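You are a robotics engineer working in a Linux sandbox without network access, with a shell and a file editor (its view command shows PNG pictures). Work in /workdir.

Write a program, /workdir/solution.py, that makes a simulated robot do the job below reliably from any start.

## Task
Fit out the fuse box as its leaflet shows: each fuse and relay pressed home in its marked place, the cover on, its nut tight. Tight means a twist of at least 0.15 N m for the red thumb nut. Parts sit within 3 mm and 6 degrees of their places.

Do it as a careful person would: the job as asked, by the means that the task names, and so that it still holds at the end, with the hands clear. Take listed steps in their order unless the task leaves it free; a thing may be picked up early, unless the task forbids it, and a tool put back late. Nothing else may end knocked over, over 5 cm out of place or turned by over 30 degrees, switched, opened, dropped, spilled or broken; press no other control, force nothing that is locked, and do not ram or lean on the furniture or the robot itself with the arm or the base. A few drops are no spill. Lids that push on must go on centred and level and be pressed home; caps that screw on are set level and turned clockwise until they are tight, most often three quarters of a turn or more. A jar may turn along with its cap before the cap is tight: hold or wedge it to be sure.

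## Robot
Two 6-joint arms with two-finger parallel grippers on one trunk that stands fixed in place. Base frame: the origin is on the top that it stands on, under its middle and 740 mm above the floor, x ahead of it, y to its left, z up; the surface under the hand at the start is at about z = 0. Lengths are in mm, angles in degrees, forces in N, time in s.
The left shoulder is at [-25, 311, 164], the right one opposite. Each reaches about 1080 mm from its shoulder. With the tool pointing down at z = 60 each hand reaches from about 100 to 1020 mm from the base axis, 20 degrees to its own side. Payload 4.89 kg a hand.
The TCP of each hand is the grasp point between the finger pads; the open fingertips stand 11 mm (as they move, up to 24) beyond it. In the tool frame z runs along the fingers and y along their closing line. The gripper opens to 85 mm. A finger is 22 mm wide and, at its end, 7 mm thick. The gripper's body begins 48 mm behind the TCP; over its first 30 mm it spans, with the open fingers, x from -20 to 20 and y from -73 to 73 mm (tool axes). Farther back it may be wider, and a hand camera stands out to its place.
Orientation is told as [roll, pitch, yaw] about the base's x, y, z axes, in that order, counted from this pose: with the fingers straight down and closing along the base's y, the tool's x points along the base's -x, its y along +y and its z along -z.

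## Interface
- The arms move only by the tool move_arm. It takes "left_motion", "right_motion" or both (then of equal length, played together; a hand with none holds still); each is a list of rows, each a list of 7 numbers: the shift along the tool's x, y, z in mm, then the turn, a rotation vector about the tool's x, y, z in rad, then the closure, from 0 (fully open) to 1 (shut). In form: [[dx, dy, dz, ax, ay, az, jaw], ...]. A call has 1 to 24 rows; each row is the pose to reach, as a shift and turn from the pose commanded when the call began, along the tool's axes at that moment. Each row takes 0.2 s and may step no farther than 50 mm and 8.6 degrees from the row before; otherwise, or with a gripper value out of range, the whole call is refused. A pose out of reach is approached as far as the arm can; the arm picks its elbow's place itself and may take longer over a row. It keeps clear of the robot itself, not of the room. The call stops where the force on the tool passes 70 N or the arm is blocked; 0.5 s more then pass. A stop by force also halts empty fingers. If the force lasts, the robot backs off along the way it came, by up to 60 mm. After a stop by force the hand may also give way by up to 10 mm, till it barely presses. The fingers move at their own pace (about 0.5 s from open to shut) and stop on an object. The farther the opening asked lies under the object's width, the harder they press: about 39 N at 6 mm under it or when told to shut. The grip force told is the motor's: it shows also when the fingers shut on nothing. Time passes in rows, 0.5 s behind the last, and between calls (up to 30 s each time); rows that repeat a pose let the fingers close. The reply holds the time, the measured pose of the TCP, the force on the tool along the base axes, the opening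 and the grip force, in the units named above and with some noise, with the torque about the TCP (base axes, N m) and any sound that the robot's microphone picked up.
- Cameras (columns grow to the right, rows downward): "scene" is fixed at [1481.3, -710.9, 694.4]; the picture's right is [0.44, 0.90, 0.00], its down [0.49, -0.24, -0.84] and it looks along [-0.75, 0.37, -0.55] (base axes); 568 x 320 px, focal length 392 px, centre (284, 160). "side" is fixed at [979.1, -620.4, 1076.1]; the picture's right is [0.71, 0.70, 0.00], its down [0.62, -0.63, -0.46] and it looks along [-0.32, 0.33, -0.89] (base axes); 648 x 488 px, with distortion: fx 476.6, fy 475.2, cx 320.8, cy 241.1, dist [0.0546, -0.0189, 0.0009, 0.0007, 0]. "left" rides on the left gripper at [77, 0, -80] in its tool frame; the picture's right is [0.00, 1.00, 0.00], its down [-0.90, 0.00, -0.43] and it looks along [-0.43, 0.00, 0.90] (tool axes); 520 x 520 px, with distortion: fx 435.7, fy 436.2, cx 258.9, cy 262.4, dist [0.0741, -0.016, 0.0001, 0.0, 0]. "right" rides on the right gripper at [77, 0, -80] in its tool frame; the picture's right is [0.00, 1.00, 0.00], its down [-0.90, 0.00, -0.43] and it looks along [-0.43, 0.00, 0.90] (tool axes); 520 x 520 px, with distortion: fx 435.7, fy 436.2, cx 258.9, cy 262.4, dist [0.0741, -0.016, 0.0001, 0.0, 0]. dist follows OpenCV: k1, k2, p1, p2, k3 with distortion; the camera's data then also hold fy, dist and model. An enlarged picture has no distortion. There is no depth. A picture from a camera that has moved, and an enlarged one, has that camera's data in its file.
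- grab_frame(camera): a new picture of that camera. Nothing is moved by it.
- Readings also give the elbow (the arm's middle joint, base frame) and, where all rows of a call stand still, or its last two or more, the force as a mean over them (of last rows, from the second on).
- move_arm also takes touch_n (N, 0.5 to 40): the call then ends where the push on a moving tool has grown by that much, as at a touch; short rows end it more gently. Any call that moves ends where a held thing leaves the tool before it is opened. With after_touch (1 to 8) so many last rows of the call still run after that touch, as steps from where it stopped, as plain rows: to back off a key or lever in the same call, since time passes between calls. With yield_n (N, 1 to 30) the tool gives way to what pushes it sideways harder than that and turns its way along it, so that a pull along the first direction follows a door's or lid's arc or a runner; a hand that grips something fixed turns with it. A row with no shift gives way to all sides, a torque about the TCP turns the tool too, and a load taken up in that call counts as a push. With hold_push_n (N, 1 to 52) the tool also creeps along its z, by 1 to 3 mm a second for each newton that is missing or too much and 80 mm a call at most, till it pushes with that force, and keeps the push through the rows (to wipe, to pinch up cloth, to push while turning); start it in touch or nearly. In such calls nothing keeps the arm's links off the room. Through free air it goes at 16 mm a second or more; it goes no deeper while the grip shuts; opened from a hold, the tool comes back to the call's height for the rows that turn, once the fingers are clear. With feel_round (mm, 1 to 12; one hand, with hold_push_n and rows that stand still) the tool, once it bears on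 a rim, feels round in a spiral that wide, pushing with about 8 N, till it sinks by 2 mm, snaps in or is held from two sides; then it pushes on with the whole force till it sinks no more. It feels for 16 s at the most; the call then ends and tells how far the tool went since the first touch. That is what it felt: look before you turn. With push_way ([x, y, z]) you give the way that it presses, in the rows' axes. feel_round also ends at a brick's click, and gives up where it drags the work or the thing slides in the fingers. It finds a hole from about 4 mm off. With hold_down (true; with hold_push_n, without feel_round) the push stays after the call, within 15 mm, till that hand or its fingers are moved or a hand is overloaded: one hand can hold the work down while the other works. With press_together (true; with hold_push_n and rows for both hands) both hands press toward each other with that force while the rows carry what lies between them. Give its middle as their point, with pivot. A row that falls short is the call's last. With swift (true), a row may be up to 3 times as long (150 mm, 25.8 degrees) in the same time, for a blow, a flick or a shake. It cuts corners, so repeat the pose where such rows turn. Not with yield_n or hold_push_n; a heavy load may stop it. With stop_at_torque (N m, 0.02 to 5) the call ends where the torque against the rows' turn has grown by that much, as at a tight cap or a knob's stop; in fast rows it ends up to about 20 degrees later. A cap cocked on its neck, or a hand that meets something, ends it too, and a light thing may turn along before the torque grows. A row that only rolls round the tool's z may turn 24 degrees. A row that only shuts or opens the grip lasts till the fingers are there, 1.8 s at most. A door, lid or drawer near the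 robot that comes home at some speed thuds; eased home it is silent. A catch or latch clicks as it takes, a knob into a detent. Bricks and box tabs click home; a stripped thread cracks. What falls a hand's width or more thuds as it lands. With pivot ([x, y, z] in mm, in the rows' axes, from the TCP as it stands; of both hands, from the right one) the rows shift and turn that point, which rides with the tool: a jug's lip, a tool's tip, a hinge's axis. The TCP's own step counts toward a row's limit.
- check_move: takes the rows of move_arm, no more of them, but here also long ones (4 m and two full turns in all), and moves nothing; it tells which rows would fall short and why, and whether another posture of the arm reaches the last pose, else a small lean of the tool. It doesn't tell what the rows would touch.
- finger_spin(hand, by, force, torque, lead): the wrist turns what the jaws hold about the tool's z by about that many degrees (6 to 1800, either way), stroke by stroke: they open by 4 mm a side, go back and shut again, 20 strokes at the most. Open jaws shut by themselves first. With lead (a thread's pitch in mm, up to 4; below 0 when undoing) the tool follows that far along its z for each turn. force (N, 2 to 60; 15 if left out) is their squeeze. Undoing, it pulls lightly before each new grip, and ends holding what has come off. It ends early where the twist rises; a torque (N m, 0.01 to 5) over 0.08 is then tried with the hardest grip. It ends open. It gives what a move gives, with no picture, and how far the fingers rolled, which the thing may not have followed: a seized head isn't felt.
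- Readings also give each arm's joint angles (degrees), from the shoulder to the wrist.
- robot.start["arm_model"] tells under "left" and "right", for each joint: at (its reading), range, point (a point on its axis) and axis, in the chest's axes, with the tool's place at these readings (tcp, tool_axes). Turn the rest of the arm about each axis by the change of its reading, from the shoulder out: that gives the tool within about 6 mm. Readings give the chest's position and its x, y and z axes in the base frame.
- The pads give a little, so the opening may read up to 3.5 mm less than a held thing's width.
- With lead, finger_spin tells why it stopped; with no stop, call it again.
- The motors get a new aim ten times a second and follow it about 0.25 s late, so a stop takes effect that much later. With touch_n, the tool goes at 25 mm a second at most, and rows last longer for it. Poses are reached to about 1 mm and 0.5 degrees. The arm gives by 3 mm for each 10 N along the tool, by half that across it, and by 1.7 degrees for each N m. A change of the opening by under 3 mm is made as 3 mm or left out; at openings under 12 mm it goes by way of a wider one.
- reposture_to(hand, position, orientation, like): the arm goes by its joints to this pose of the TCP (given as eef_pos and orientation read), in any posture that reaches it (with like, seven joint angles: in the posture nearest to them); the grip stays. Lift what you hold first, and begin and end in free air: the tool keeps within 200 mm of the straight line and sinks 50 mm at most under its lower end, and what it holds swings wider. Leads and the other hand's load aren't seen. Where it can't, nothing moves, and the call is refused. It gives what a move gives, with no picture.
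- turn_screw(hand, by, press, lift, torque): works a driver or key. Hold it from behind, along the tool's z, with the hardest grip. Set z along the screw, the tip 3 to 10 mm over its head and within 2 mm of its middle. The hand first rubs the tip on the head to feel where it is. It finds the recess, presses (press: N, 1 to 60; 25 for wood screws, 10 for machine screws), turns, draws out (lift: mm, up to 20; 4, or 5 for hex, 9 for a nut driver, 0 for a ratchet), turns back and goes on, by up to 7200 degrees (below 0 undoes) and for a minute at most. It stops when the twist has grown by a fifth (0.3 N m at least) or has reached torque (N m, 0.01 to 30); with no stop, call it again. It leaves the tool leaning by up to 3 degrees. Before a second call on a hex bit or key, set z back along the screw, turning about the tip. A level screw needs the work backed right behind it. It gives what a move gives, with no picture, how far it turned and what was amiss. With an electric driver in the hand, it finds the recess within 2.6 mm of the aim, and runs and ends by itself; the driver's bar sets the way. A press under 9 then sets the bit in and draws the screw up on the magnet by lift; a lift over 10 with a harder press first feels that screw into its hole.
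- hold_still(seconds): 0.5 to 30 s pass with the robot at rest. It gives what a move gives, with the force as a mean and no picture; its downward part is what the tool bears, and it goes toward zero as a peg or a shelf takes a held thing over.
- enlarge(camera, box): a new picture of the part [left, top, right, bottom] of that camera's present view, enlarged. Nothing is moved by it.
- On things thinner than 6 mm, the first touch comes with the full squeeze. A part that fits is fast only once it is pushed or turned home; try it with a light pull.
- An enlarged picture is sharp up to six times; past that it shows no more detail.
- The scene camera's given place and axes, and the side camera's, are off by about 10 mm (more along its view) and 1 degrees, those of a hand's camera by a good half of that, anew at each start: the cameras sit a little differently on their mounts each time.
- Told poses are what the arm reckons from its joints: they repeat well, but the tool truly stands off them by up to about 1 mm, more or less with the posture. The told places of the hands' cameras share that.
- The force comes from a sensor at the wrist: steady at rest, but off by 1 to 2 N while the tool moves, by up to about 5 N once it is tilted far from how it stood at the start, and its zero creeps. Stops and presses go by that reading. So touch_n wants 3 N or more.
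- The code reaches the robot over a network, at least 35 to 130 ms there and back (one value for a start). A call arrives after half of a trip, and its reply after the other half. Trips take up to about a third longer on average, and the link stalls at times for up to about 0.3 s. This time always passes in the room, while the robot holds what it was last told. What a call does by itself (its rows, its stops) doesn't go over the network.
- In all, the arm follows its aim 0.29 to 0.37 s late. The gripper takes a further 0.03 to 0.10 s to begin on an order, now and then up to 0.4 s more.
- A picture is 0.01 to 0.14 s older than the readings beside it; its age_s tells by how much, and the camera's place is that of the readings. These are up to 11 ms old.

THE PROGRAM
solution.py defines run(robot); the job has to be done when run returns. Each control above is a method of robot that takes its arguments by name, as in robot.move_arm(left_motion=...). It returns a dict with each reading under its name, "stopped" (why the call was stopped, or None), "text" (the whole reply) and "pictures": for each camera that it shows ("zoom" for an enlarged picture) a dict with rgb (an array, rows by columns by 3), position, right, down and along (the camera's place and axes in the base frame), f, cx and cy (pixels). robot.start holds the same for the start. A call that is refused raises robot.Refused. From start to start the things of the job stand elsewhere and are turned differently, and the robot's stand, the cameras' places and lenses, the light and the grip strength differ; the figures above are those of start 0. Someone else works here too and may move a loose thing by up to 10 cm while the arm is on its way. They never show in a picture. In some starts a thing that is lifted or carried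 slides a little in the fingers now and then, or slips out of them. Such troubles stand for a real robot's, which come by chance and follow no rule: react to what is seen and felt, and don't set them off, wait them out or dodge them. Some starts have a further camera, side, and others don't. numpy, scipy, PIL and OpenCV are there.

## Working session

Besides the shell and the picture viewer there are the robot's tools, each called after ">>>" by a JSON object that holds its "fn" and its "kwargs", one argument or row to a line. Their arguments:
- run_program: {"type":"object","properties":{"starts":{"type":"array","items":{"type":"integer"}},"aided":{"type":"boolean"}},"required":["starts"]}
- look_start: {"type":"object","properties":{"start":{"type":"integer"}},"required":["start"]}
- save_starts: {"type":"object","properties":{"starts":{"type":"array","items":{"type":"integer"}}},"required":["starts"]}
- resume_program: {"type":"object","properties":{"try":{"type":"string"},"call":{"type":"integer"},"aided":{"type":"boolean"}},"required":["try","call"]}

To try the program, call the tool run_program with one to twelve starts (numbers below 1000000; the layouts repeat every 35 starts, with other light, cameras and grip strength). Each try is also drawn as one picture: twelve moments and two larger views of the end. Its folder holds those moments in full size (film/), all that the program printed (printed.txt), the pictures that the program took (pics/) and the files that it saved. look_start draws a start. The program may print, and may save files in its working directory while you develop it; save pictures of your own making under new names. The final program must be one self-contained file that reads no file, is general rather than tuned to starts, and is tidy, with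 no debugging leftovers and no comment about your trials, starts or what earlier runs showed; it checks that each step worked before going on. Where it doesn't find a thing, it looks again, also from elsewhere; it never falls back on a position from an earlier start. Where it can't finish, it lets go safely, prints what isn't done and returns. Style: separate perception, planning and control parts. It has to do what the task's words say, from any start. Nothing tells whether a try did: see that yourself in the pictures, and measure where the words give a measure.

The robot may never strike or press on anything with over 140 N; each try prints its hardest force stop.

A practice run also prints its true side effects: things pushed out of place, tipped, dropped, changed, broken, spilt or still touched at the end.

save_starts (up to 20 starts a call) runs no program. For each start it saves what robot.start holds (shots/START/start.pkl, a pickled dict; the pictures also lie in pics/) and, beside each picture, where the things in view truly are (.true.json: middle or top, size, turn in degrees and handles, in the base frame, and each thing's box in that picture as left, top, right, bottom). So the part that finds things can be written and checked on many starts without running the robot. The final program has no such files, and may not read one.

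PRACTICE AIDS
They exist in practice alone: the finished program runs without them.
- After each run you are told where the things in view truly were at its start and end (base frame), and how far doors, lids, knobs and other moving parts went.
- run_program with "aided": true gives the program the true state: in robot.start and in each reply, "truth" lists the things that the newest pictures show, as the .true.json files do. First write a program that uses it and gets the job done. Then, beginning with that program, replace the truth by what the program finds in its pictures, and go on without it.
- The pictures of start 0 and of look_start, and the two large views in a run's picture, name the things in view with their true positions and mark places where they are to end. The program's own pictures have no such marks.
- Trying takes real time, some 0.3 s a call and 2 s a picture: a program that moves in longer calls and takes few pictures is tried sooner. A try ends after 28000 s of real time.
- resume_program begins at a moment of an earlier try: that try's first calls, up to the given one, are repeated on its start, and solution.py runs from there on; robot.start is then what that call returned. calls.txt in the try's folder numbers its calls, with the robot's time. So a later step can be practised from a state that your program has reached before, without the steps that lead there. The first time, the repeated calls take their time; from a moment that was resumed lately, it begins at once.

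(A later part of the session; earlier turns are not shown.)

```bash
cd /workdir && cat src/d_fitting.py src/f_bench.py src/g_routes.py
```

```text
# ======================================================================
# Perception: fitting shapes to pictures
# ======================================================================

# Shares of red, green and blue in the things' colours under white light, and how much gloss can wash each one out.
HUES = {"yellow": ((0.50, 0.42, 0.08), 0.45), "orange": ((0.58, 0.32, 0.10), 0.35), "red": ((0.66, 0.18, 0.16), 0.45),
        "green": ((0.19, 0.55, 0.26), 0.5), "blue": ((0.16, 0.29, 0.55), 0.5), "grey": ((0.335, 0.335, 0.33), 0),
        "wood": ((0.415, 0.342, 0.243), 0), "floor": ((0.51, 0.30, 0.19), 0)}


def ramp(values, zero, one):
    return np.clip((values - zero) / (one - zero), 0, 1)


@lru_cache(12)
def balanced(view):
    """The picture in units of the block's grey."""
    return cv2.GaussianBlur((view.rgb / view.camera.white).astype(np.float32), (0, 0), 0.7) + 0.04


@lru_cache(9)
def hue_shares(view):
    """For each hue, the share that it has in each pixel. Overexposed channels count as brighter than they read."""
    colours = balanced(view) * (1 + 0.1 * ramp(np.float32(view.rgb), 246, 255))
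    tints, fits = colours / colours.sum(-1, keepdims=True) - 1 / 3, []
    for hue, gloss in HUES.values():
        full = np.float32(hue) - 1 / 3
        strength = np.clip(tints @ full / (full @ full), 1 - gloss, 1 + gloss / 4)
        fits.append(np.exp(-np.square(tints - strength[..., None] * full).sum(-1) / (2 * 0.032 ** 2)))
    return dict(zip(HUES, np.array(fits) / (np.sum(fits, axis=0) + 1e-8)))


@lru_cache(30)
def likeness(view, stuff):
    """How much each pixel looks like that stuff, from 0 to 1."""
    colours, shares = balanced(view), hue_shares(view)
    light = colours.mean(-1)
    warmth = (colours[..., 0] - colours[..., 2]) / (3 * light)
    plain = shares["grey"] + shares["wood"]
    if stuff == "tinted":
        return plain * ramp(warmth, 0.15, 0.09)
    if stuff == "wood":
        redness = (colours[..., 0] - colours[..., 1]) / np.maximum(colours[..., 1] - colours[..., 2], 0.01)
        return (plain + shares["floor"]) * ramp(warmth, 0.06, 0.1) * ramp(redness, 1.3, 1.0) * ramp(light, 0.4, 0.6)
    if stuff in shares:
        return shares[stuff] * ramp(light, 0.2, 0.45)
    if stuff == "dark":
        return plain * ramp(warmth, 0.19, 0.11) * ramp(light, 0.95, 0.7)
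    return plain * ramp(warmth, 0.12, 0.05) * (ramp(light, 0.75, 1.1) if stuff == "pale" else 1)


@lru_cache(30)
def unhidden(view):
    """1 where the picture shows the room, 0 where it shows the fingers, their load or nothing."""
    mask = view.filled.astype(np.uint8)
    for solid in view.hand:
        corners = apply(solid.frame, lattice(*[(-half - 1, half + 1) for half in solid.half]))
        cv2.fillConvexPoly(mask, cv2.convexHull(np.int32(np.clip(view.project(corners), -9999, 9999))), 0)
    return mask.astype(np.float32)


@lru_cache(14)
def layers(view, stuffs, blur):
    """Two images to probe: tones that step at edges; the stuffs' likeness, the visible area and the roughness."""
    red, green, blue = np.log(balanced(view)).transpose(2, 0, 1)
    gain = 5.0 if "tinted" in stuffs else 1.5
    tones = np.dstack([(red + green + blue) / 3, gain * (red - blue), gain * (green - (red + blue) / 2)])
    tones = cv2.GaussianBlur(np.float32(tones), (0, 0), blur)
    slope = 2 * blur * np.hypot(*norm(np.gradient(tones, axis=(0, 1)), axis=-1))
    marks = np.dstack([likeness(view, stuffs[0]), likeness(view, stuffs[-1]), unhidden(view), slope / (slope + 0.15)])
    return tones, cv2.GaussianBlur(np.float32(marks), (0, 0), blur)


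def probe(image, pixels):
    return cv2.remap(image, np.float32(pixels), None, cv2.INTER_LINEAR, borderValue=0)


Sighting = namedtuple("Sighting", "frame rating")


class Fit:
    """Rates poses of a shape by how well its faces and edges agree with some pictures."""
    UNSEEN = np.array([[0], [0.6], [0], [0], [0]])      # what each term of the rating counts where nothing of it shows

    def __init__(self, shape, views, others=()):
        self.shape, self.views, self.others = shape, views, list(others)
        self.in_sight = [(1, 1)] * len(views)

    def note_hidden(self, frame):
        """Leaves out the samples that other solids hide while the shape is near this pose."""
        own = [solid for solid in self.shape.at(frame) if solid.stuff not in ("tinted", None)]
        solids = Solids(self.others + own)
        self.in_sight = [[solids.first_hit(view.pose()[:3, 3], apply(frame, samples[:, 0]), 0.7) >= 1
                          for samples in (self.shape.rims, self.shape.faces)] for view in self.views]
        return self

    def rate(self, frames, reach):
        """A rating up to about 2.5 for each pose; edges are felt over `reach` mm."""
        if len(frames) > 400:
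            return piecewise(lambda piece: self.rate(piece, reach), frames, 400)
        sums = sum(self.tally(frames, reach, view, *sight) for view, sight in zip(self.views, self.in_sight))
        body, second, rough, outside, edges = (sums[0::2] + 3 * self.UNSEEN) / (sums[1::2] + 3)
        return np.sqrt(body) * (0.3 + 2.0 * edges) + 0.4 * second - 0.7 * outside - 0.6 * rough

    def tally(self, frames, reach, view, rim_sight, face_sight):
        shape, eye = self.shape, view.pose()
        local = np.float32(inv(eye) @ frames)
        eyes = np.float32(apply(inv(frames), eye[None, :3, 3])[:, 0])
        span = max(1.0, reach * view.scale(shape.middle_at(frames[0])))
        tones, marks = layers(view, tuple(shape.stuffs), 2 ** round(np.log2(0.5 * span)))

        def pixels(points):
            spots = apply(local, points)
            return spots[..., :2] / np.maximum(spots[..., 2:], 1) * np.float32(view.focal) + np.float32(view.centre)

        def facing(points, normals):
            return np.float32(eyes @ normals.T > np.sum(points * normals, -1))

        points, normals = shape.faces.transpose(1, 0, 2)
        seen = probe(marks, pixels(points))
        upward = np.maximum(frames[:, 2, :3] @ normals.T, 0)
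        weights = facing(points, normals) * face_sight * seen[..., 2] * (0.25 + 0.75 * upward)
        terms = [(seen[..., index], weights * (shape.face_stuff == index)) for index in (0, 1)]
        terms.append((seen[..., 3], terms[0][1]))

        points, first, second = shape.rims.transpose(1, 0, 2)
        middles = pixels(points)
        along = pixels(points + np.cross(first, second)) - middles
        across = along[..., ::-1] * np.float32((-span, span)) / (norm(along, axis=-1, keepdims=True) + 1e-6)
        first_seen, second_seen = facing(points, first), facing(points, second)
        outline = first_seen - second_seen
        across *= np.where(outline == 0, np.float32(1), outline)[..., None]
        beyond = probe(marks, middles + across)
        step = norm(probe(tones, middles + across) - probe(tones, middles - across), axis=-1)
        weights = rim_sight * (beyond[..., 2] > 0.9)
        terms.append((np.where(shape.rim_stuff == 0, beyond[..., 0], beyond[..., 1]), weights * abs(outline) * shape.stand_free(eyes)))
        terms.append((step / (step + 0.3), weights * (abs(outline) + 0.5 * first_seen * second_seen)))
        return np.array([total for values, weights in terms for total in ((values * weights).sum(1), weights.sum(1))])

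    def refine(self, frame, freedoms, reach, finest):
        """The best pose near `frame`. Each freedom is a shift and a turn, of a likely size."""
        random = np.random.default_rng(0)
        count = len(freedoms)
        pivot = self.shape.middle_at(frame)

        def moved(amounts):
            steps = amounts @ freedoms
            return pose(pivot + steps[..., :3], turn(steps[..., 3:])) @ pose(-pivot) @ frame

        mean, scatter = np.zeros(count), np.eye(count)
        for number, width in enumerate(np.geomspace(reach, finest, 5 + count)):
            if number % 3 == 0:
                self.note_hidden(moved(mean))
            trials = random.multivariate_normal(mean, scatter, 30 * count + 10)
            best = trials[np.argsort(-self.rate(moved(trials), width))[:3 * count + 3]]
            mean = best.mean(0)
            scatter = 0.3 * scatter + 0.7 * np.cov(best.T).reshape(count, count) + np.eye(count) * (0.1 * width / reach) ** 2
        return Sighting(moved(mean), float(self.rate(moved(mean)[None], finest)[0]))


class AssemblyFit(Fit):
    """Rates poses of the block together with the parts that are home in it."""

    def __init__(self, parts, views, others=()):
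        super().__init__(BLOCK, views, others)
        self.members = [(Fit(BLOCK, views), pose())] + [(Fit(part.shape, views), part.seat) for part in parts]

    def note_hidden(self, frame):
        for fit, seat in self.members:
            fit.others = self.others + [solid for other, place in self.members if other is not fit
                                        for solid in other.shape.at(frame @ place) if solid.stuff != "tinted"]
            fit.note_hidden(frame @ seat)

    def ratings(self, frames, reach):
        return np.array([fit.rate(frames @ seat, reach) for fit, seat in self.members])

    def rate(self, frames, reach):
        return self.ratings(frames, reach).mean(0)


def sliding(shift, angle):
    """The freedoms of a thing on a level top."""
    return np.diag([shift, shift, 0, 0, 0, angle])[[0, 1, 5]]


def floating(shift, angle):
    return np.diag([shift] * 3 + [angle] * 3)
# ======================================================================
# Perception: what is known about the bench
# ======================================================================


class Bench:
    """Where everything is believed to be."""

    def __init__(self):
        self.fixtures = {}            # the poses of the "block" and the "stand"
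        self.scenery = []             # solids of things that have no part in the job
        self.outline = None           # of the table's top
        self.places = {}              # poses of the parts that lie about, by name
        self.seated = []              # parts that are home
        self.doubted = set()          # fixtures that may not be where they are believed to be
        self.stopovers = {part.name: [] for part in PARTS}      # points at which each part has been put down
        self.empty_grips = []         # points at which the fingers didn't find what the pictures showed

    def doubt_at(self, point):
        """How much less a sighting counts far from the block, or where one has proved false."""
        remote = ramp(norm(point - self.fixtures["block"][:3, 3]), 450, 550)
        return 0.25 * remote + 0.15 * sum(norm(point - other) < 8 for other in self.empty_grips)

    def sockets(self, part):
        """The poses in which a part can stand in a fixture's slots, or on the stud."""
        return ([self.fixtures["stand"] @ place for place in RACKS[part.kind]]
                + [raised(self.fixtures["block"] @ other.seat, height) for other in PARTS
                   if other.kind == part.kind and other not in self.seated for height in PROUD[part.kind]])

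    def loose_solids(self, without=None):
        return [solid for part in PARTS if part is not without and part.name in self.places
                for solid in part.shape.at(self.places[part.name])]

    def block_solids(self, without=None):
        block = self.fixtures["block"]
        return BLOCK.at(block) + [solid for part in self.seated if part is not without
                                  for solid in part.shape.at(block @ part.seat) if solid.stuff != "neutral"]

    def solids(self, without=None):
        """Everything that is in the way, but for one part."""
        stand = STAND.at(self.fixtures["stand"]) if "stand" in self.fixtures else []
        block = self.block_solids(without) if "block" in self.fixtures else []
        return [TABLE] + self.scenery + stand + block + self.loose_solids(without)
# ======================================================================
# Planning: the arm, the room it needs, and routes
# ======================================================================

SHOULDER = np.array([60.0, -420.0, 164.0])
UPPER_ARM, FOREARM, SIDE_STEP, WRIST_STEP, HAND_LENGTH = 425.0, 392.0, 134.0, 100.0, 242.0
FULL_STRETCH = 811.0              # from the shoulder to the wrist, with the elbow still a little bent
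ROW_SHIFT, ROW_TURN = 36.0, 7.5   # the longest steps of a route
PASSING_ROOM = 13.0               # clearance kept while travelling


class Posture:
    """The right arm's posture, elbow up, for a stack of tool poses."""

    def __init__(self, tools):
        wrist = tools[:, :3, 3] - HAND_LENGTH * tools[:, :3, 2] - SHOULDER
        radius = np.maximum(norm(wrist[:, :2], axis=1), SIDE_STEP)
        swing = np.degrees(np.arctan2(wrist[:, 1], wrist[:, 0]) - np.arcsin(SIDE_STEP / radius))
        self.plane = pose(SHOULDER, turn(swing[:, None] * Z))
        local = inv(self.plane) @ tools
        pitch, bend, roll = Rotation.from_matrix(local[:, :3, :3] @ DOWNWARD).as_euler("YXZ", degrees=True).T
        self.angles = np.c_[swing, pitch, bend, roll]
        link = turn(pitch[:, None] * Y)
        self.wrist = pose((local[:, :3, 3] - HAND_LENGTH * local[:, :3, 2] - WRIST_STEP * link[:, :, 0]) * (1, 0, 1), link)
        self.stretch = norm(self.wrist[:, :3, 3], axis=1)
        self.possible = ((self.stretch < FULL_STRETCH) & (radius > 280) & (abs(pitch) < 75)
                         & (bend > -50) & (bend < 72) & (abs(roll) < 170))

    @staticmethod
    def tool_axes(angles):
        return turn(angles[:, :1] * Z) @ Rotation.from_euler("YXZ", angles[:, 1:], degrees=True).as_matrix() @ DOWNWARD

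    def links(self):
        """Boxes round the upper arm, the forearm and the wrist; each frame is a stack."""
        place, stretch = self.wrist[:, :3, 3], np.minimum(self.stretch, FULL_STRETCH)
        slope = np.arctan2(place[:, 2], place[:, 0]) + np.arccos(
            np.clip((UPPER_ARM ** 2 + stretch ** 2 - FOREARM ** 2) / (2 * UPPER_ARM * stretch), -1, 1))
        upper = pose(axes=turn(-np.degrees(slope)[:, None] * Y))
        elbow = UPPER_ARM * upper[:, :3, 0]
        along = unit(place - elbow)
        fore = pose(elbow, np.stack([along, np.broadcast_to(Y, along.shape), np.cross(along, Y)], -1))
        boxes = [(upper, box((0, UPPER_ARM + 55), (70, 200), around(0, 115))),
                 (fore, box((-55, FOREARM + 42), (-55, 70), around(0, 92))),
                 (self.wrist, box((-62, 60), (70, SIDE_STEP + 44), around(0, 88)))]
        return [solid._replace(frame=self.plane @ frame @ solid.frame) for frame, solid in boxes]


def hand_solids(gap):
    """Boxes round the whole hand in the tool's frame, its bulkier parts with room to spare."""
    tip = fingertip(gap)
    knee = np.array([0, np.interp(gap, [0, 40, 85], [55.5, 60.5, 62]), -64 - 0.28 * gap])
    reach = np.array([0, gap / 2 + 25.5, tip - 51]) - knee
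    link = box(around(0, 34), around(0, 15), (-6, norm(reach) + 6))
    link = link._replace(frame=pose(knee, turn(X, -np.degrees(np.arctan2(reach[1], reach[2])))) @ link.frame)
    return finger_solids(gap) + [
        link, link._replace(frame=flat_pose(0, 0, 180) @ link.frame),               # outer links
        box(around(0, 34), around(0, 2 * knee[1]), (-94, knee[2])),                 # their drivers
        box(around(0, 41), around(0, gap + 26), (-80, tip - 42)),                   # inner links
        box(around(0, 80), around(0, 84), (-108, -75)),                             # palm
        box((35, 106), around(0, 44), (-122, -74)),                                 # camera
        box((-72, -35), around(0, 50), (-124, -74)),                                # counterweight
        box(around(0, 88), around(0, 54), (-310, -108)), box(around(0, 54), around(0, 88), (-310, -108))]


def separation(frames, first_half, second_half):
    """Gaps between pairs of boxes (separating axes); `frames` place the second box in the first one's frame."""
    axes, place, size = frames[:, :3, :3], frames[:, :3, 3], abs(frames[:, :3, :3])
    first = abs(place) - first_half - np.einsum("nij,nj->ni", size, second_half)
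    second = abs(np.einsum("ni,nij->nj", place, axes)) - second_half - np.einsum("ni,nij->nj", first_half, size)
    a, b = [1, 2, 0], [2, 0, 1]
    edges = (abs(place[:, b, None] * axes[:, a] - place[:, a, None] * axes[:, b])
             - first_half[:, a, None] * size[:, b] - first_half[:, b, None] * size[:, a]
             - second_half[:, None, a] * size[:, :, b] - second_half[:, None, b] * size[:, :, a])
    edges = np.where(size < 0.999, edges / np.sqrt(np.maximum(1 - size ** 2, 1e-6)), -np.inf)
    return np.max([first.max(1), second.max(1), edges.max((1, 2))], axis=0)


class Room:
    """Tells how much room the arm has among some solids, and finds routes between them."""

    def __init__(self, solids):
        self.solids = Solids(solids)

    def gaps(self, movers, enough):
        """For boxes whose frames are stacks: the least gap in each pose, and how crowded it is in all."""
        count = len(movers[0].frame)
        least, crowding = np.full(count, enough), np.zeros(count)
        for mover in movers:
            centres = apply(self.solids.inverse, mover.frame[:, :3, 3])
            rough = norm(np.maximum(abs(centres) - self.solids.half, 0), axis=-1) - norm(mover.half)
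            solid, index = np.nonzero(rough < enough)
            gaps = separation(self.solids.inverse[solid] @ mover.frame[index], self.solids.half[solid, 0],
                              np.broadcast_to(mover.half, (len(index), 3)))
            np.minimum.at(least, index, gaps)
            np.add.at(crowding, index, np.square(np.maximum(1 - gaps / enough, 0)))
        return least, crowding

    def clearance(self, tools, gap, load=(), enough=8.0):
        """The least gap (very low where the arm can't take the pose) and a cost of being cramped, for each pose."""
        posture = Posture(tools)
        least, crowding = self.gaps(carried(tools, hand_solids(gap) + list(load)) + posture.links(), enough)
        return np.where(posture.possible, least, -99.0), crowding + np.square(np.maximum(posture.stretch - 780, 0) / 25)

    def way_out(self, tool, gap, load):
        """The nearest pose, turned as the tool is, from which there is room to travel; None if there is none."""
        ways = lattice([-1, 0, 1], [-1, 0, 1], [0, 1])
        shifts = np.concatenate([length * ways for length in (20, 45, 80)])
        shifts = shifts[np.argsort(norm(shifts * (1, 1, 0.5), axis=1), kind="stable")]
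        sweeps = pose(np.linspace(0, 1, 7)[:, None, None] * shifts).reshape(-1, 4, 4) @ tool
        gaps = self.clearance(sweeps, gap, load, PASSING_ROOM + 2)[0].reshape(7, -1)
        usable = (gaps[-1] >= PASSING_ROOM + 2) & (gaps[1:].min(0) >= np.minimum(gaps[0], 3) - 0.5)
        return pose(shifts[usable.argmax()]) @ tool if usable.any() else None

    def route(self, start, end, gap, load=()):
        """Legs from one tool pose to another: out, up, across, down and in, as low as is safe. None if there is no way."""
        def room_on(leg):
            steady = np.all(abs(np.diff(Posture(leg).angles, axis=0)) < 30)
            return self.clearance(leg, gap, load, PASSING_ROOM)[0] if steady else np.array([-99])

        direct = glide(start, end, 3)
        if max(difference(start, end)) < 20 and room_on(direct).min() > min(room_on(direct[[0, 0]]).min() - 0.5, 1.5):
            return [glide(start, end)]
        leave, arrive = self.way_out(start, gap, load), self.way_out(end, gap, load)
        if leave is None or arrive is None:
            return None
        for detour, level in itertools.product((None, 0, -90), np.arange(min(leave[2, 3], arrive[2, 3]), 420, 30.0)):
            first, last = (within_reach(raised(tool, max(level - tool[2, 3], 0))) for tool in (leave, arrive))
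            corners = [first, last]
            if detour is not None:
                corners = [first, pose(detour * Y) @ first, pose(detour * Y) @ last, last]
                corners.insert(2, tool_pose((*(corners[1] + corners[2])[:2, 3] / 2, level + 40), (0, 0, 0)))
            corners = [leave] + [within_reach(corner) for corner in corners] + [arrive]
            if all(room_on(glide(a, b, 2)).min() >= PASSING_ROOM for a, b in zip(corners, corners[1:])):
                corners = [start] + corners + [end]
                return [glide(a, b) for a, b in zip(corners, corners[1:]) if max(difference(a, b)) > 0.1]
        return None


def within_reach(tool):
    """The pose, drawn back toward the shoulder as far as it has to be."""
    for _ in range(40):
        posture = Posture(tool[None])
        if posture.stretch[0] < FULL_STRETCH:
            break
        tool = pose((FULL_STRETCH - 4 - posture.stretch[0]) * posture.plane[0, :3, 0]) @ tool
    return tool


def glide(start, end, least=1):
    """Poses from start to end, the TCP on a straight line and the wrist's joints turning evenly."""
    first, last = Posture(np.array([start, end])).angles
    count = max(norm(end[:3, 3] - start[:3, 3]) / ROW_SHIFT, least)
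    while True:
        shares = np.linspace(0, 1, int(np.ceil(count)) + 1)[:, None]
        axes = Rotation.from_matrix(Posture.tool_axes(first + shares * (last - first)))
        steepest = np.degrees((axes[:-1].inv() * axes[1:]).magnitude().max())
        if steepest <= ROW_TURN:
            return pose(start[:3, 3] + shares * (end - start)[:3, 3], axes.as_matrix())
        count = np.ceil(count) * steepest / ROW_TURN


def look_poses(room, point, distance, gap, load):
    """Tool poses from which the hand camera has a free view of a point, the roomiest first."""
    angles = lattice([-25, 0, 25], [-35, -20, 0, 20], np.arange(-180, 180, 30))
    axes = Rotation.from_euler("YXZ", angles[:, [1, 0, 2]], degrees=True).as_matrix() @ DOWNWARD
    eyes = point - distance * axes @ CAMERA_AXIS
    tools = pose(eyes - axes @ CAMERA_PLACE, axes)
    least, crowding = room.clearance(tools, gap, load, 30.0)
    steepness = -(axes @ CAMERA_AXIS)[:, 2]
    usable = (least > PASSING_ROOM + 3) & (steepness > 0.65) & (room.solids.first_hit(eyes, np.tile(point + 10 * Z, (len(eyes), 1))) > 0.94)
    return tools[usable], eyes[usable], (crowding + 3 * (1 - steepness))[usable]


def wrist_travel(tool, tools):
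    """How far the wrist's joints turn between one pose and each of some others, in degrees."""
    return abs(Posture(tools).angles - Posture(tool[None]).angles).max(1)
```

```bash
cd /workdir && cat src/e_finding.py
```

```text
# ======================================================================
# Perception: finding the things
# ======================================================================


def learn_white(camera, matches):
    """Takes the bare deck beside the block's slots as the camera's neutral grey."""
    spots = lattice([-20, -12, 12, 20], [-4, 10, 20, 30], [DECK_TOP])
    readings = [probe(match.view.rgb, match.view.project(apply(match.frame, spots))[None])[0] for match in matches]
    readings = np.concatenate(readings).astype(float)
    camera.white = np.median(readings[readings.min(1) > 0], axis=0)


def locate_pattern(matches):
    """The flat pose of a slot pattern that was matched in one or more pictures."""
    model = np.concatenate([match.points for match in matches])
    seen = np.concatenate([match.view.on_level(match.pixels, match.points[0, 2]) for match in matches])[:, :2]
    yaw = yaw_of(align(model, seen)[0])
    return flat_pose(*(seen - apply(flat_pose(0, 0, yaw), model)[:, :2]).mean(0), yaw)


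def drift(match, frame):
    """How far the matched slots are from where a pose of their pattern would put them."""
    return norm(apply(locate_pattern([match]), match.points) - apply(frame, match.points), axis=1).mean()


def match_pads(views):
    """Finds the open hand's pads, whose edges stay put in all the pictures."""
    edges = np.mean([layers(view, ("neutral",), 0.5)[1][..., 3] for view in views], axis=0)
    points = np.linspace(PAD_EDGES[:, 0], PAD_EDGES[:, 1], 10).reshape(-1, 3)
    points = np.r_[points, points * (1, -1, 1)]
    view, shift = views[0], np.zeros(3)
    for blur, step in ((2.5, 1.0), (1.2, 0.4), (0.5, 0.12)):
        shifts = shift + step * lattice(*[np.arange(-5, 6)] * 3)
        pixels = view.project(apply(view.tool, points + shifts[:, None]))
        inside = np.all(abs(pixels - view.size / 2) < view.size / 2 - 6, axis=-1)
        best = np.argmax(np.sum(probe(cv2.GaussianBlur(edges, (0, 0), blur), pixels) * inside, axis=1) / inside.sum(1))
        shift = shifts[best]
    return Match(view, view.tool, points[::6], pixels[best, ::6])


def find_block(views, camera):
    """Finds the block by its slots, and with them the camera's mounting error and its grey."""
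    matches = [match for match in (match_pattern(view, BLOCK_SLOTS) for view in views)
               if match and len(match.points) >= 14]
    if len(matches) < 2:
        return None
    frame = calibrate(camera, matches)
    matches = matches_near(views, BLOCK_SLOTS, frame, 8)
    if len(matches) < 3:
        return None
    learn_white(camera, matches)
    calibrate(camera, matches)
    return calibrate(camera, matches, match_pads(views))


def refind_block(views, frame, seated):
    """Finds the block, with the parts that are home in it, in the wider surroundings of its last pose; None if it isn't there."""
    def matches(trial):
        return matches_near(views, pattern, trial, 3)

    def slot_count(trial):
        return sum(len(match.points) for match in matches(trial))

    pattern, whole = free_slots(seated), AssemblyFit(seated, views)
    trials = [frame] + [match.frame for match in (match_pattern(view, pattern) for view in views) if match]
    if len(pattern.points) < 12:
        steps = lattice(np.arange(-120, 121, 12), np.arange(-120, 121, 12), [0], np.arange(-30, 31, 10))
        frames = pose(frame[:3, 3] + steps[:, :3], turn(steps[:, 3:] * Z) @ frame[:3, :3])
        trials += [whole.refine(trial, sliding(5, 4), 6.0, 1.5).frame for trial in frames[np.argsort(-whole.rate(frames, 7.0))[:3]]]
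    best = max((whole.refine(trial, sliding(1.5, 0.8), 2.0, 0.6) for trial in trials),
               key=lambda sighting: sighting.rating + 0.02 * slot_count(sighting.frame))
    if slot_count(best.frame) >= 10:
        return locate_pattern(matches(best.frame))
    return best.frame if seated and best.rating > 0.3 else None


def free_slots(seated):
    """The pattern of the block's slots that no part covers."""
    covering = Solids(part.shape.at(part.seat)[0] for part in seated)
    return BLOCK_SLOTS._replace(points=BLOCK_SLOTS.points[covering.distance(BLOCK_SLOTS.points) > 1])


def slots_in_sight(view, pattern, frame, solids):
    """How many of a pattern's slots a picture should show plainly."""
    points, eye = apply(frame, pattern.points), view.pose()[:3, 3]
    ends = pattern.length / 2 * frame[:3, :3] @ turn(Z, pattern.direction) @ X
    plain = unit(eye - points)[:, 2] > 0.55
    for spots in (points - 1.3 * ends, points + 1.3 * ends):
        plain &= look_up(view, unhidden(view), spots)[1] & (Solids(solids).first_hit(eye, spots + Z) >= 1)
    return plain.sum()


def look_up(view, image, points):
    """An image's values at any number of points, and whether the fingers leave those in sight."""
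    values, sight = (piecewise(lambda pixels: probe(layer, pixels[None])[0], view.project(points), 30000)
                     for layer in (image, unhidden(view)))
    return values, sight > 0.9


def find_stand(views):
    """Finds the stand by its row of slots; its two pockets tell which way round and how far along."""
    def pocket_darkness(frame):
        depths = []
        for pocket in STAND_POCKETS:
            spots = apply(frame, pocket + np.array([[0, 0, 0], [22, 0, 0], [-20, 0, 0], [0, 24, 0], [0, -24, 0]]))
            looks = [look_up(view, balanced(view)[..., 0], spots) for view in views]
            seen = [1 - values[0] / np.median(values[1:]) for values, sight in looks if sight.all()]
            depths.append(np.clip(np.median(seen), 0, 0.35) if seen else 0)
        return sum(depths)

    matches = [match for match in (match_pattern(view, STAND_SLOTS) for view in views) if match]
    if not matches:
        return None
    row = max(matches, key=lambda match: len(match.points)).frame
    flipped = row @ flat_pose(2 * STAND_SLOTS.points[0, 0], 0, 180)
    frame = max((way @ flat_pose(0, shift, 0) for way in (row, flipped) for shift in (0, -40, 40)), key=pocket_darkness)
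    matches = matches_near(views, STAND_SLOTS, frame, 3)
    return locate_pattern(matches) if matches and pocket_darkness(frame) > 0.2 else None


def refind_stand(views, frame):
    """The stand's pose; its last one holds unless another one explains more slots. None if it isn't seen."""
    trials = [matches_near(views, STAND_SLOTS, trial, 3) for trial in (frame, find_stand(views)) if trial is not None]
    best = max(trials, key=lambda matches: sum(len(match.points) for match in matches))
    return locate_pattern(best) if best else None


def intrusion(shape, frame, solids):
    """How deep the shape's body would reach into other solids or the table."""
    points = apply(frame, shape.faces[shape.face_stuff == 0, 0])
    return -min(solids.distance(points).min(), points[:, 2].min())


class TableMap:
    """A plan of the table: where bare wood was seen, and where only other things were."""
    STEP = 4.0

    def __init__(self, views, region):
        self.views, self.corner = views, np.array(region[0], float)
        xs, ys = (np.arange(low, high, self.STEP) for low, high in zip(*region))
        self.places, self.size = lattice(xs, ys, [0]), (len(xs), len(ys))
        looks = [look_up(view, likeness(view, "wood"), self.places) for view in views]
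        self.wood, self.sight = np.array([values > 0.5 for values, _ in looks]), np.array([sight for _, sight in looks])
        self.votes = (self.wood & self.sight).sum(0)
        self.bare = self.opened(self.votes > 0.45 * self.sight.sum(0), 2)
        paper = [np.prod(look_up(view, likeness(view, "neutral"), self.places), axis=0) > 0.5 for view in views]
        self.paper = np.any(paper, axis=0)

    def opened(self, mask, width):
        return cv2.morphologyEx(np.uint8(mask).reshape(self.size), cv2.MORPH_OPEN, np.ones((width, width))).ravel() > 0

    def patches(self, mask, least_area):
        count, labels = cv2.connectedComponents(np.uint8(mask).reshape(self.size))
        patches = [np.flatnonzero(labels == index) for index in range(1, count)]
        return [patch for patch in patches if len(patch) * self.STEP ** 2 > least_area]

    def outline(self):
        """The table's edges. To the left, where the leaflets hide it, it goes on past the other arm."""
        wood = np.float32(self.places[np.concatenate(self.patches(self.opened(self.bare, 7), 6000)), :2])
        return cv2.convexHull(cv2.boxPoints(cv2.minAreaRect(np.r_[wood, wood + np.float32((0, 600))])))

    def easels(self, known, reader):
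        """The leaflets: rectangles that show no wood, with wood along their visible edges. They face their reader."""
        taken, depth = Solids(known).distance(self.places) < 0, depth_within(self.outline(), self.places)
        covered = self.paper & ~self.bare & ~taken & (depth > 0)
        free = taken | (self.bare & ~self.paper & (self.votes > 1)) | (depth < -40)
        half = EASEL.body.half[:2]
        inner = lattice(cells(half[0], 30), cells(half[1], 30), [0])
        rim, _, _ = np.array([sample for sample in surface_samples(EASEL.body, 20)[0] if sample[0, 2] > 0.5]).transpose(1, 0, 2)
        outward = np.c_[np.trunc(rim[:, :2] / (half - 1)), np.zeros(len(rim))]

        def rate(trials, reach):
            frames = np.float32(pose(trials * (1, 1, 0), turn(trials[:, 2:] * Z)))

            def values(mask, points):
                cell = (apply(frames, np.float32(points))[..., :2] - np.float32(self.corner)) / self.STEP
                return probe(np.float32(mask).reshape(self.size), cell[..., ::-1])
            return (np.sum(values(covered, rim - reach * outward) * values(self.bare, rim + reach * outward), axis=1)
                    - values(free, inner).sum(1))

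        found, (low, high) = [], (self.places.min(0), self.places.max(0))
        coarse = lattice(np.arange(low[0], high[0], 20), np.arange(low[1], high[1] + 150, 20), np.arange(0, 180, 10))
        while len(found) < 3:
            ratings = piecewise(lambda trials: rate(trials, 16), coarse, 2000)
            options = []
            for trial in coarse[np.argsort(-ratings)[:6]]:
                for reach in (10, 6, 4):
                    trials = trial + lattice(*[np.arange(-3, 4)] * 3) * reach * (0.6, 0.6, 0.15)
                    rated = rate(trials, reach)
                    trial = trials[rated > rated.max() - 0.3].mean(0)
                options.append((rated.max(), *trial))
            rating, *trial = max(options)
            if rating < 9:
                break
            ways = [flat_pose(*trial) @ flat_pose(0, 0, way) for way in (0, 180)]
            found.append(max(ways, key=lambda way: (way[:3, 3] - reader) @ way[:3, 1]))
            footprint = Solids(EASEL.at(found[-1])[:1]).distance(self.places) < 1
            free, covered = free | footprint, covered & ~footprint
        return found

    def clutter(self, known):
        """A box round each large thing on the table that is not among the known solids and can't be the cover.
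        What looks like paper is taken to be as tall as a leaflet."""
        solids, strange = Solids(known), np.zeros(len(self.places), bool)
        open_table = (depth_within(self.outline(), self.places) > 10) & ~self.bare
        for view, sight in zip(self.views, self.sight):
            sight = sight & open_table & (look_up(view, view.rgb[..., 1], self.places)[0] < 245)
            strange[sight] |= solids.first_hit(view.pose()[:3, 3], self.places[sight], -6.0) >= 1
        boxes = []
        for patch in self.patches(self.opened(strange, 5), 2500):
            middle, size, yaw = cv2.minAreaRect(np.float32(self.places[patch, :2]))
            papery = self.paper[patch].mean() > 0.6
            if not papery or max(size) > 230:
                half = np.array([*size, 270 if papery else 60]) / 2
                boxes.append(Solid(flat_pose(*middle, yaw, half[2]), half, None, False))
        return boxes


def depth_within(outline, places):
    """How far inside a convex outline each place is."""
    corners = outline[:, 0]
    inward = unit(np.roll(corners, -1, axis=0) - corners)[:, ::-1] * (-1, 1)
    return np.min(places[:, :2] @ inward.T - np.sum(corners * inward, axis=1), axis=1)


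def likely_spots(part, views, bench, region, count):
    """Places in a region of the table where the pictures show a patch of the part's colour."""
    xs, ys = (np.arange(low, high, 4.0) for low, high in zip(*region))
    places, solids = lattice(xs, ys, [0]), Solids(bench.solids()[1:])
    possible = (depth_within(bench.outline, places) > -12) & (Solids(bench.scenery).height(places) < 9)
    places[:, 2] = np.minimum(solids.height(places), KNOB_TOP) + {"fuse": 9, "relay": 26, "nut": 14, "cover": 65}[part.kind]
    values, sight = np.array([look_up(view, likeness(view, part.shape.body.stuff), places) for view in views]).swapaxes(0, 1)
    for view, plain, alike in zip(views, sight, (values * sight > 0.2) & possible):
        plain[alike] = solids.first_hit(view.pose()[:3, 3], places[alike], 1.0) >= 1
    shown = np.float32((values * sight).sum(0) / (sight.sum(0) + 0.7)).reshape(len(xs), len(ys))
    patches = cv2.blur(shown, (5, 5)) - 0.8 * cv2.blur(shown, (15, 15))
    peaks = np.flatnonzero((patches == cv2.dilate(patches, np.ones((7, 7)))).ravel() & (patches.ravel() > 0.08) & possible)
    return places[peaks[np.argsort(-patches.ravel()[peaks])[:count]]]


def resting_poses(part, place, levels, sockets):
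    """Poses in which the part could rest with its body over `place`, in one group for each way of resting."""
    for level, (axes, height) in itertools.product(levels, RESTS[part.kind]):
        rest = pose((*-(axes @ part.shape.middle)[:2], level + height), axes)
        upright = abs(axes[2, 2]) > 0.9
        yaws = [0] if upright and part.kind == "nut" else np.arange(0, 180 if upright else 360, 15)
        trials = lattice(place[0] + np.array([-6, -2, 2, 6]), place[1] + np.array([-6, -2, 2, 6]), [0], yaws)
        yield pose(trials[:, :3], turn(trials[:, 3:] * Z)) @ rest
    for socket in sockets:
        if norm(socket[:2, 3] - place[:2]) < 18:
            yield pose(lattice([-2, 0, 2], [-2, 0, 2], [0])) @ socket


def best_views(views, point, count, blockers):
    """The views that show a point largest."""
    def size(view):
        pixel = view.project(point[None])
        clear = blockers.first_hit(view.pose()[:3, 3], point[None] + 8 * Z, 1.0)[0] >= 1
        inside = np.all(abs(pixel - view.size / 2) < view.size / 2 - 12 * view.scale(point))
        return view.scale(point) * clear * inside * probe(unhidden(view), pixel[None])[0, 0]
    sizes = np.array([size(view) for view in views])
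    return [views[index] for index in np.argsort(-sizes)[:count] if sizes[index] > 0]


def fit_part(part, views, place, bench):
    """The part's best pose near a place, whichever way it rests there."""
    others = bench.solids()[1:]
    solids = Solids(others)
    views = best_views(views, place, 4, solids)
    if not views:
        return None
    ring = place + lattice([-9, 0, 9], [-9, 0, 9], [0])
    levels = {level for level in np.round(solids.height(ring)) if level < 85}
    fit = Fit(part.shape, views[:3], others)
    rough = []
    for frames in resting_poses(part, place, levels, bench.sockets(part)):
        ratings = fit.rate(frames, 3.0)
        frame = frames[ratings.argmax()]
        if intrusion(part.shape, frame, solids) < 6:
            rough.append(Sighting(frame, Fit(part.shape, views[:3], others).note_hidden(frame).rate(frame[None], 3.0)[0]))
    rough.sort(key=lambda sighting: -sighting.rating)
    fit = Fit(part.shape, views, others)
    fine = [fit.refine(frame, sliding(2.5, 7), 2.5, 0.8) for frame, rating in rough[:4]
            if rating > max(0.3, rough[0].rating - 0.3)]
    level = tilted = max(fine, key=lambda sighting: sighting.rating, default=Sighting(None, 0))
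    if len(views) > 1 and part is LID:
        tilted = fit_askew_cover(fit, place)
    elif len(views) > 1 and fine:
        tilted = fit.refine(level.frame, floating(2.0, 7), 2.0, 0.8)
        if difference(level.frame, tilted.frame)[1] < 4 or intrusion(part.shape, tilted.frame, solids) < -3:
            tilted = level
    best = tilted if tilted.rating > level.rating + 0.08 else level
    return best if best.rating > 0 and intrusion(part.shape, best.frame, solids) < 3 else None


def fit_askew_cover(fit, place):
    """The cover's pose wherever it is propped up: its knob is found first, then the box round it."""
    knob = Fit(KNOB, fit.views, fit.others)
    frames = pose(lattice(*[np.arange(-30, 31, 6) + middle for middle in place[:2]], np.arange(0, 60, 6)))
    frame = knob.refine(frames[knob.rate(frames, 4.0).argmax()], floating(4, 12)[:5], 4.0, 1.0).frame
    frames = frame @ pose(axes=turn(np.arange(0, 180, 4)[:, None] * Z))
    return fit.refine(frames[fit.note_hidden(frame).rate(frames, 4.0).argmax()], floating(1.5, 4), 4.0, 0.8)


def sightings_of(part, views, bench, region):
    """Poses in a region that could be the part's, the likeliest first."""
    fits = [fit_part(part, views, place, bench) for place in likely_spots(part, views, bench, region, 8)]
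    sightings = [Sighting(frame, rating - bench.doubt_at(part.shape.middle_at(frame))) for frame, rating in filter(None, fits)]
    return sorted(sightings, key=lambda sighting: -sighting.rating)


def find_parts(parts, views, bench, region):
    """Sightings of the parts in a region, by name. A thing counts as the part that it looks most like."""
    candidates = [(part, sighting) for part in parts for sighting in sightings_of(part, views, bench, region)
                  if sighting.rating > least_rating(part)]
    found, taken = {}, []
    for part, sighting in sorted(candidates, key=lambda candidate: -candidate[1].rating):
        if part.name not in found and intrusion(part.shape, sighting.frame, Solids(taken)) < 3:
            found[part.name] = sighting
            taken += part.shape.at(sighting.frame)
    return found


def least_rating(part):
    return 0.65 if part.shape.body.stuff == "dark" else 0.8


def refit_part(part, frame, view, others):
    """The pose of a resting part in a close picture, starting from where it was thought to be."""
    fit = Fit(part.shape, [view], others)
    upright = abs(frame[2, 2]) > 0.9
    angle = {"nut": 0 if upright else 6, "cover": 1.5}.get(part.kind, 5)
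    return fit.refine(frame, sliding(2.0, angle), 2.5, 0.6)


def is_home(part, seat, views, others):
    """Whether the pictures show the part in its seat."""
    fit = Fit(part.shape, views, others)
    if part is LID:
        offset = inv(seat) @ fit_askew_cover(fit, seat[:3, 3]).frame
        return norm(COVER.middle_at(offset) - COVER.middle) < 5 and angle_between(offset[:3, 2], Z) < 3.5
    return fit.refine(seat, sliding(0.5, 1), 1.2, 0.8).rating > least_rating(part) - 0.3
```

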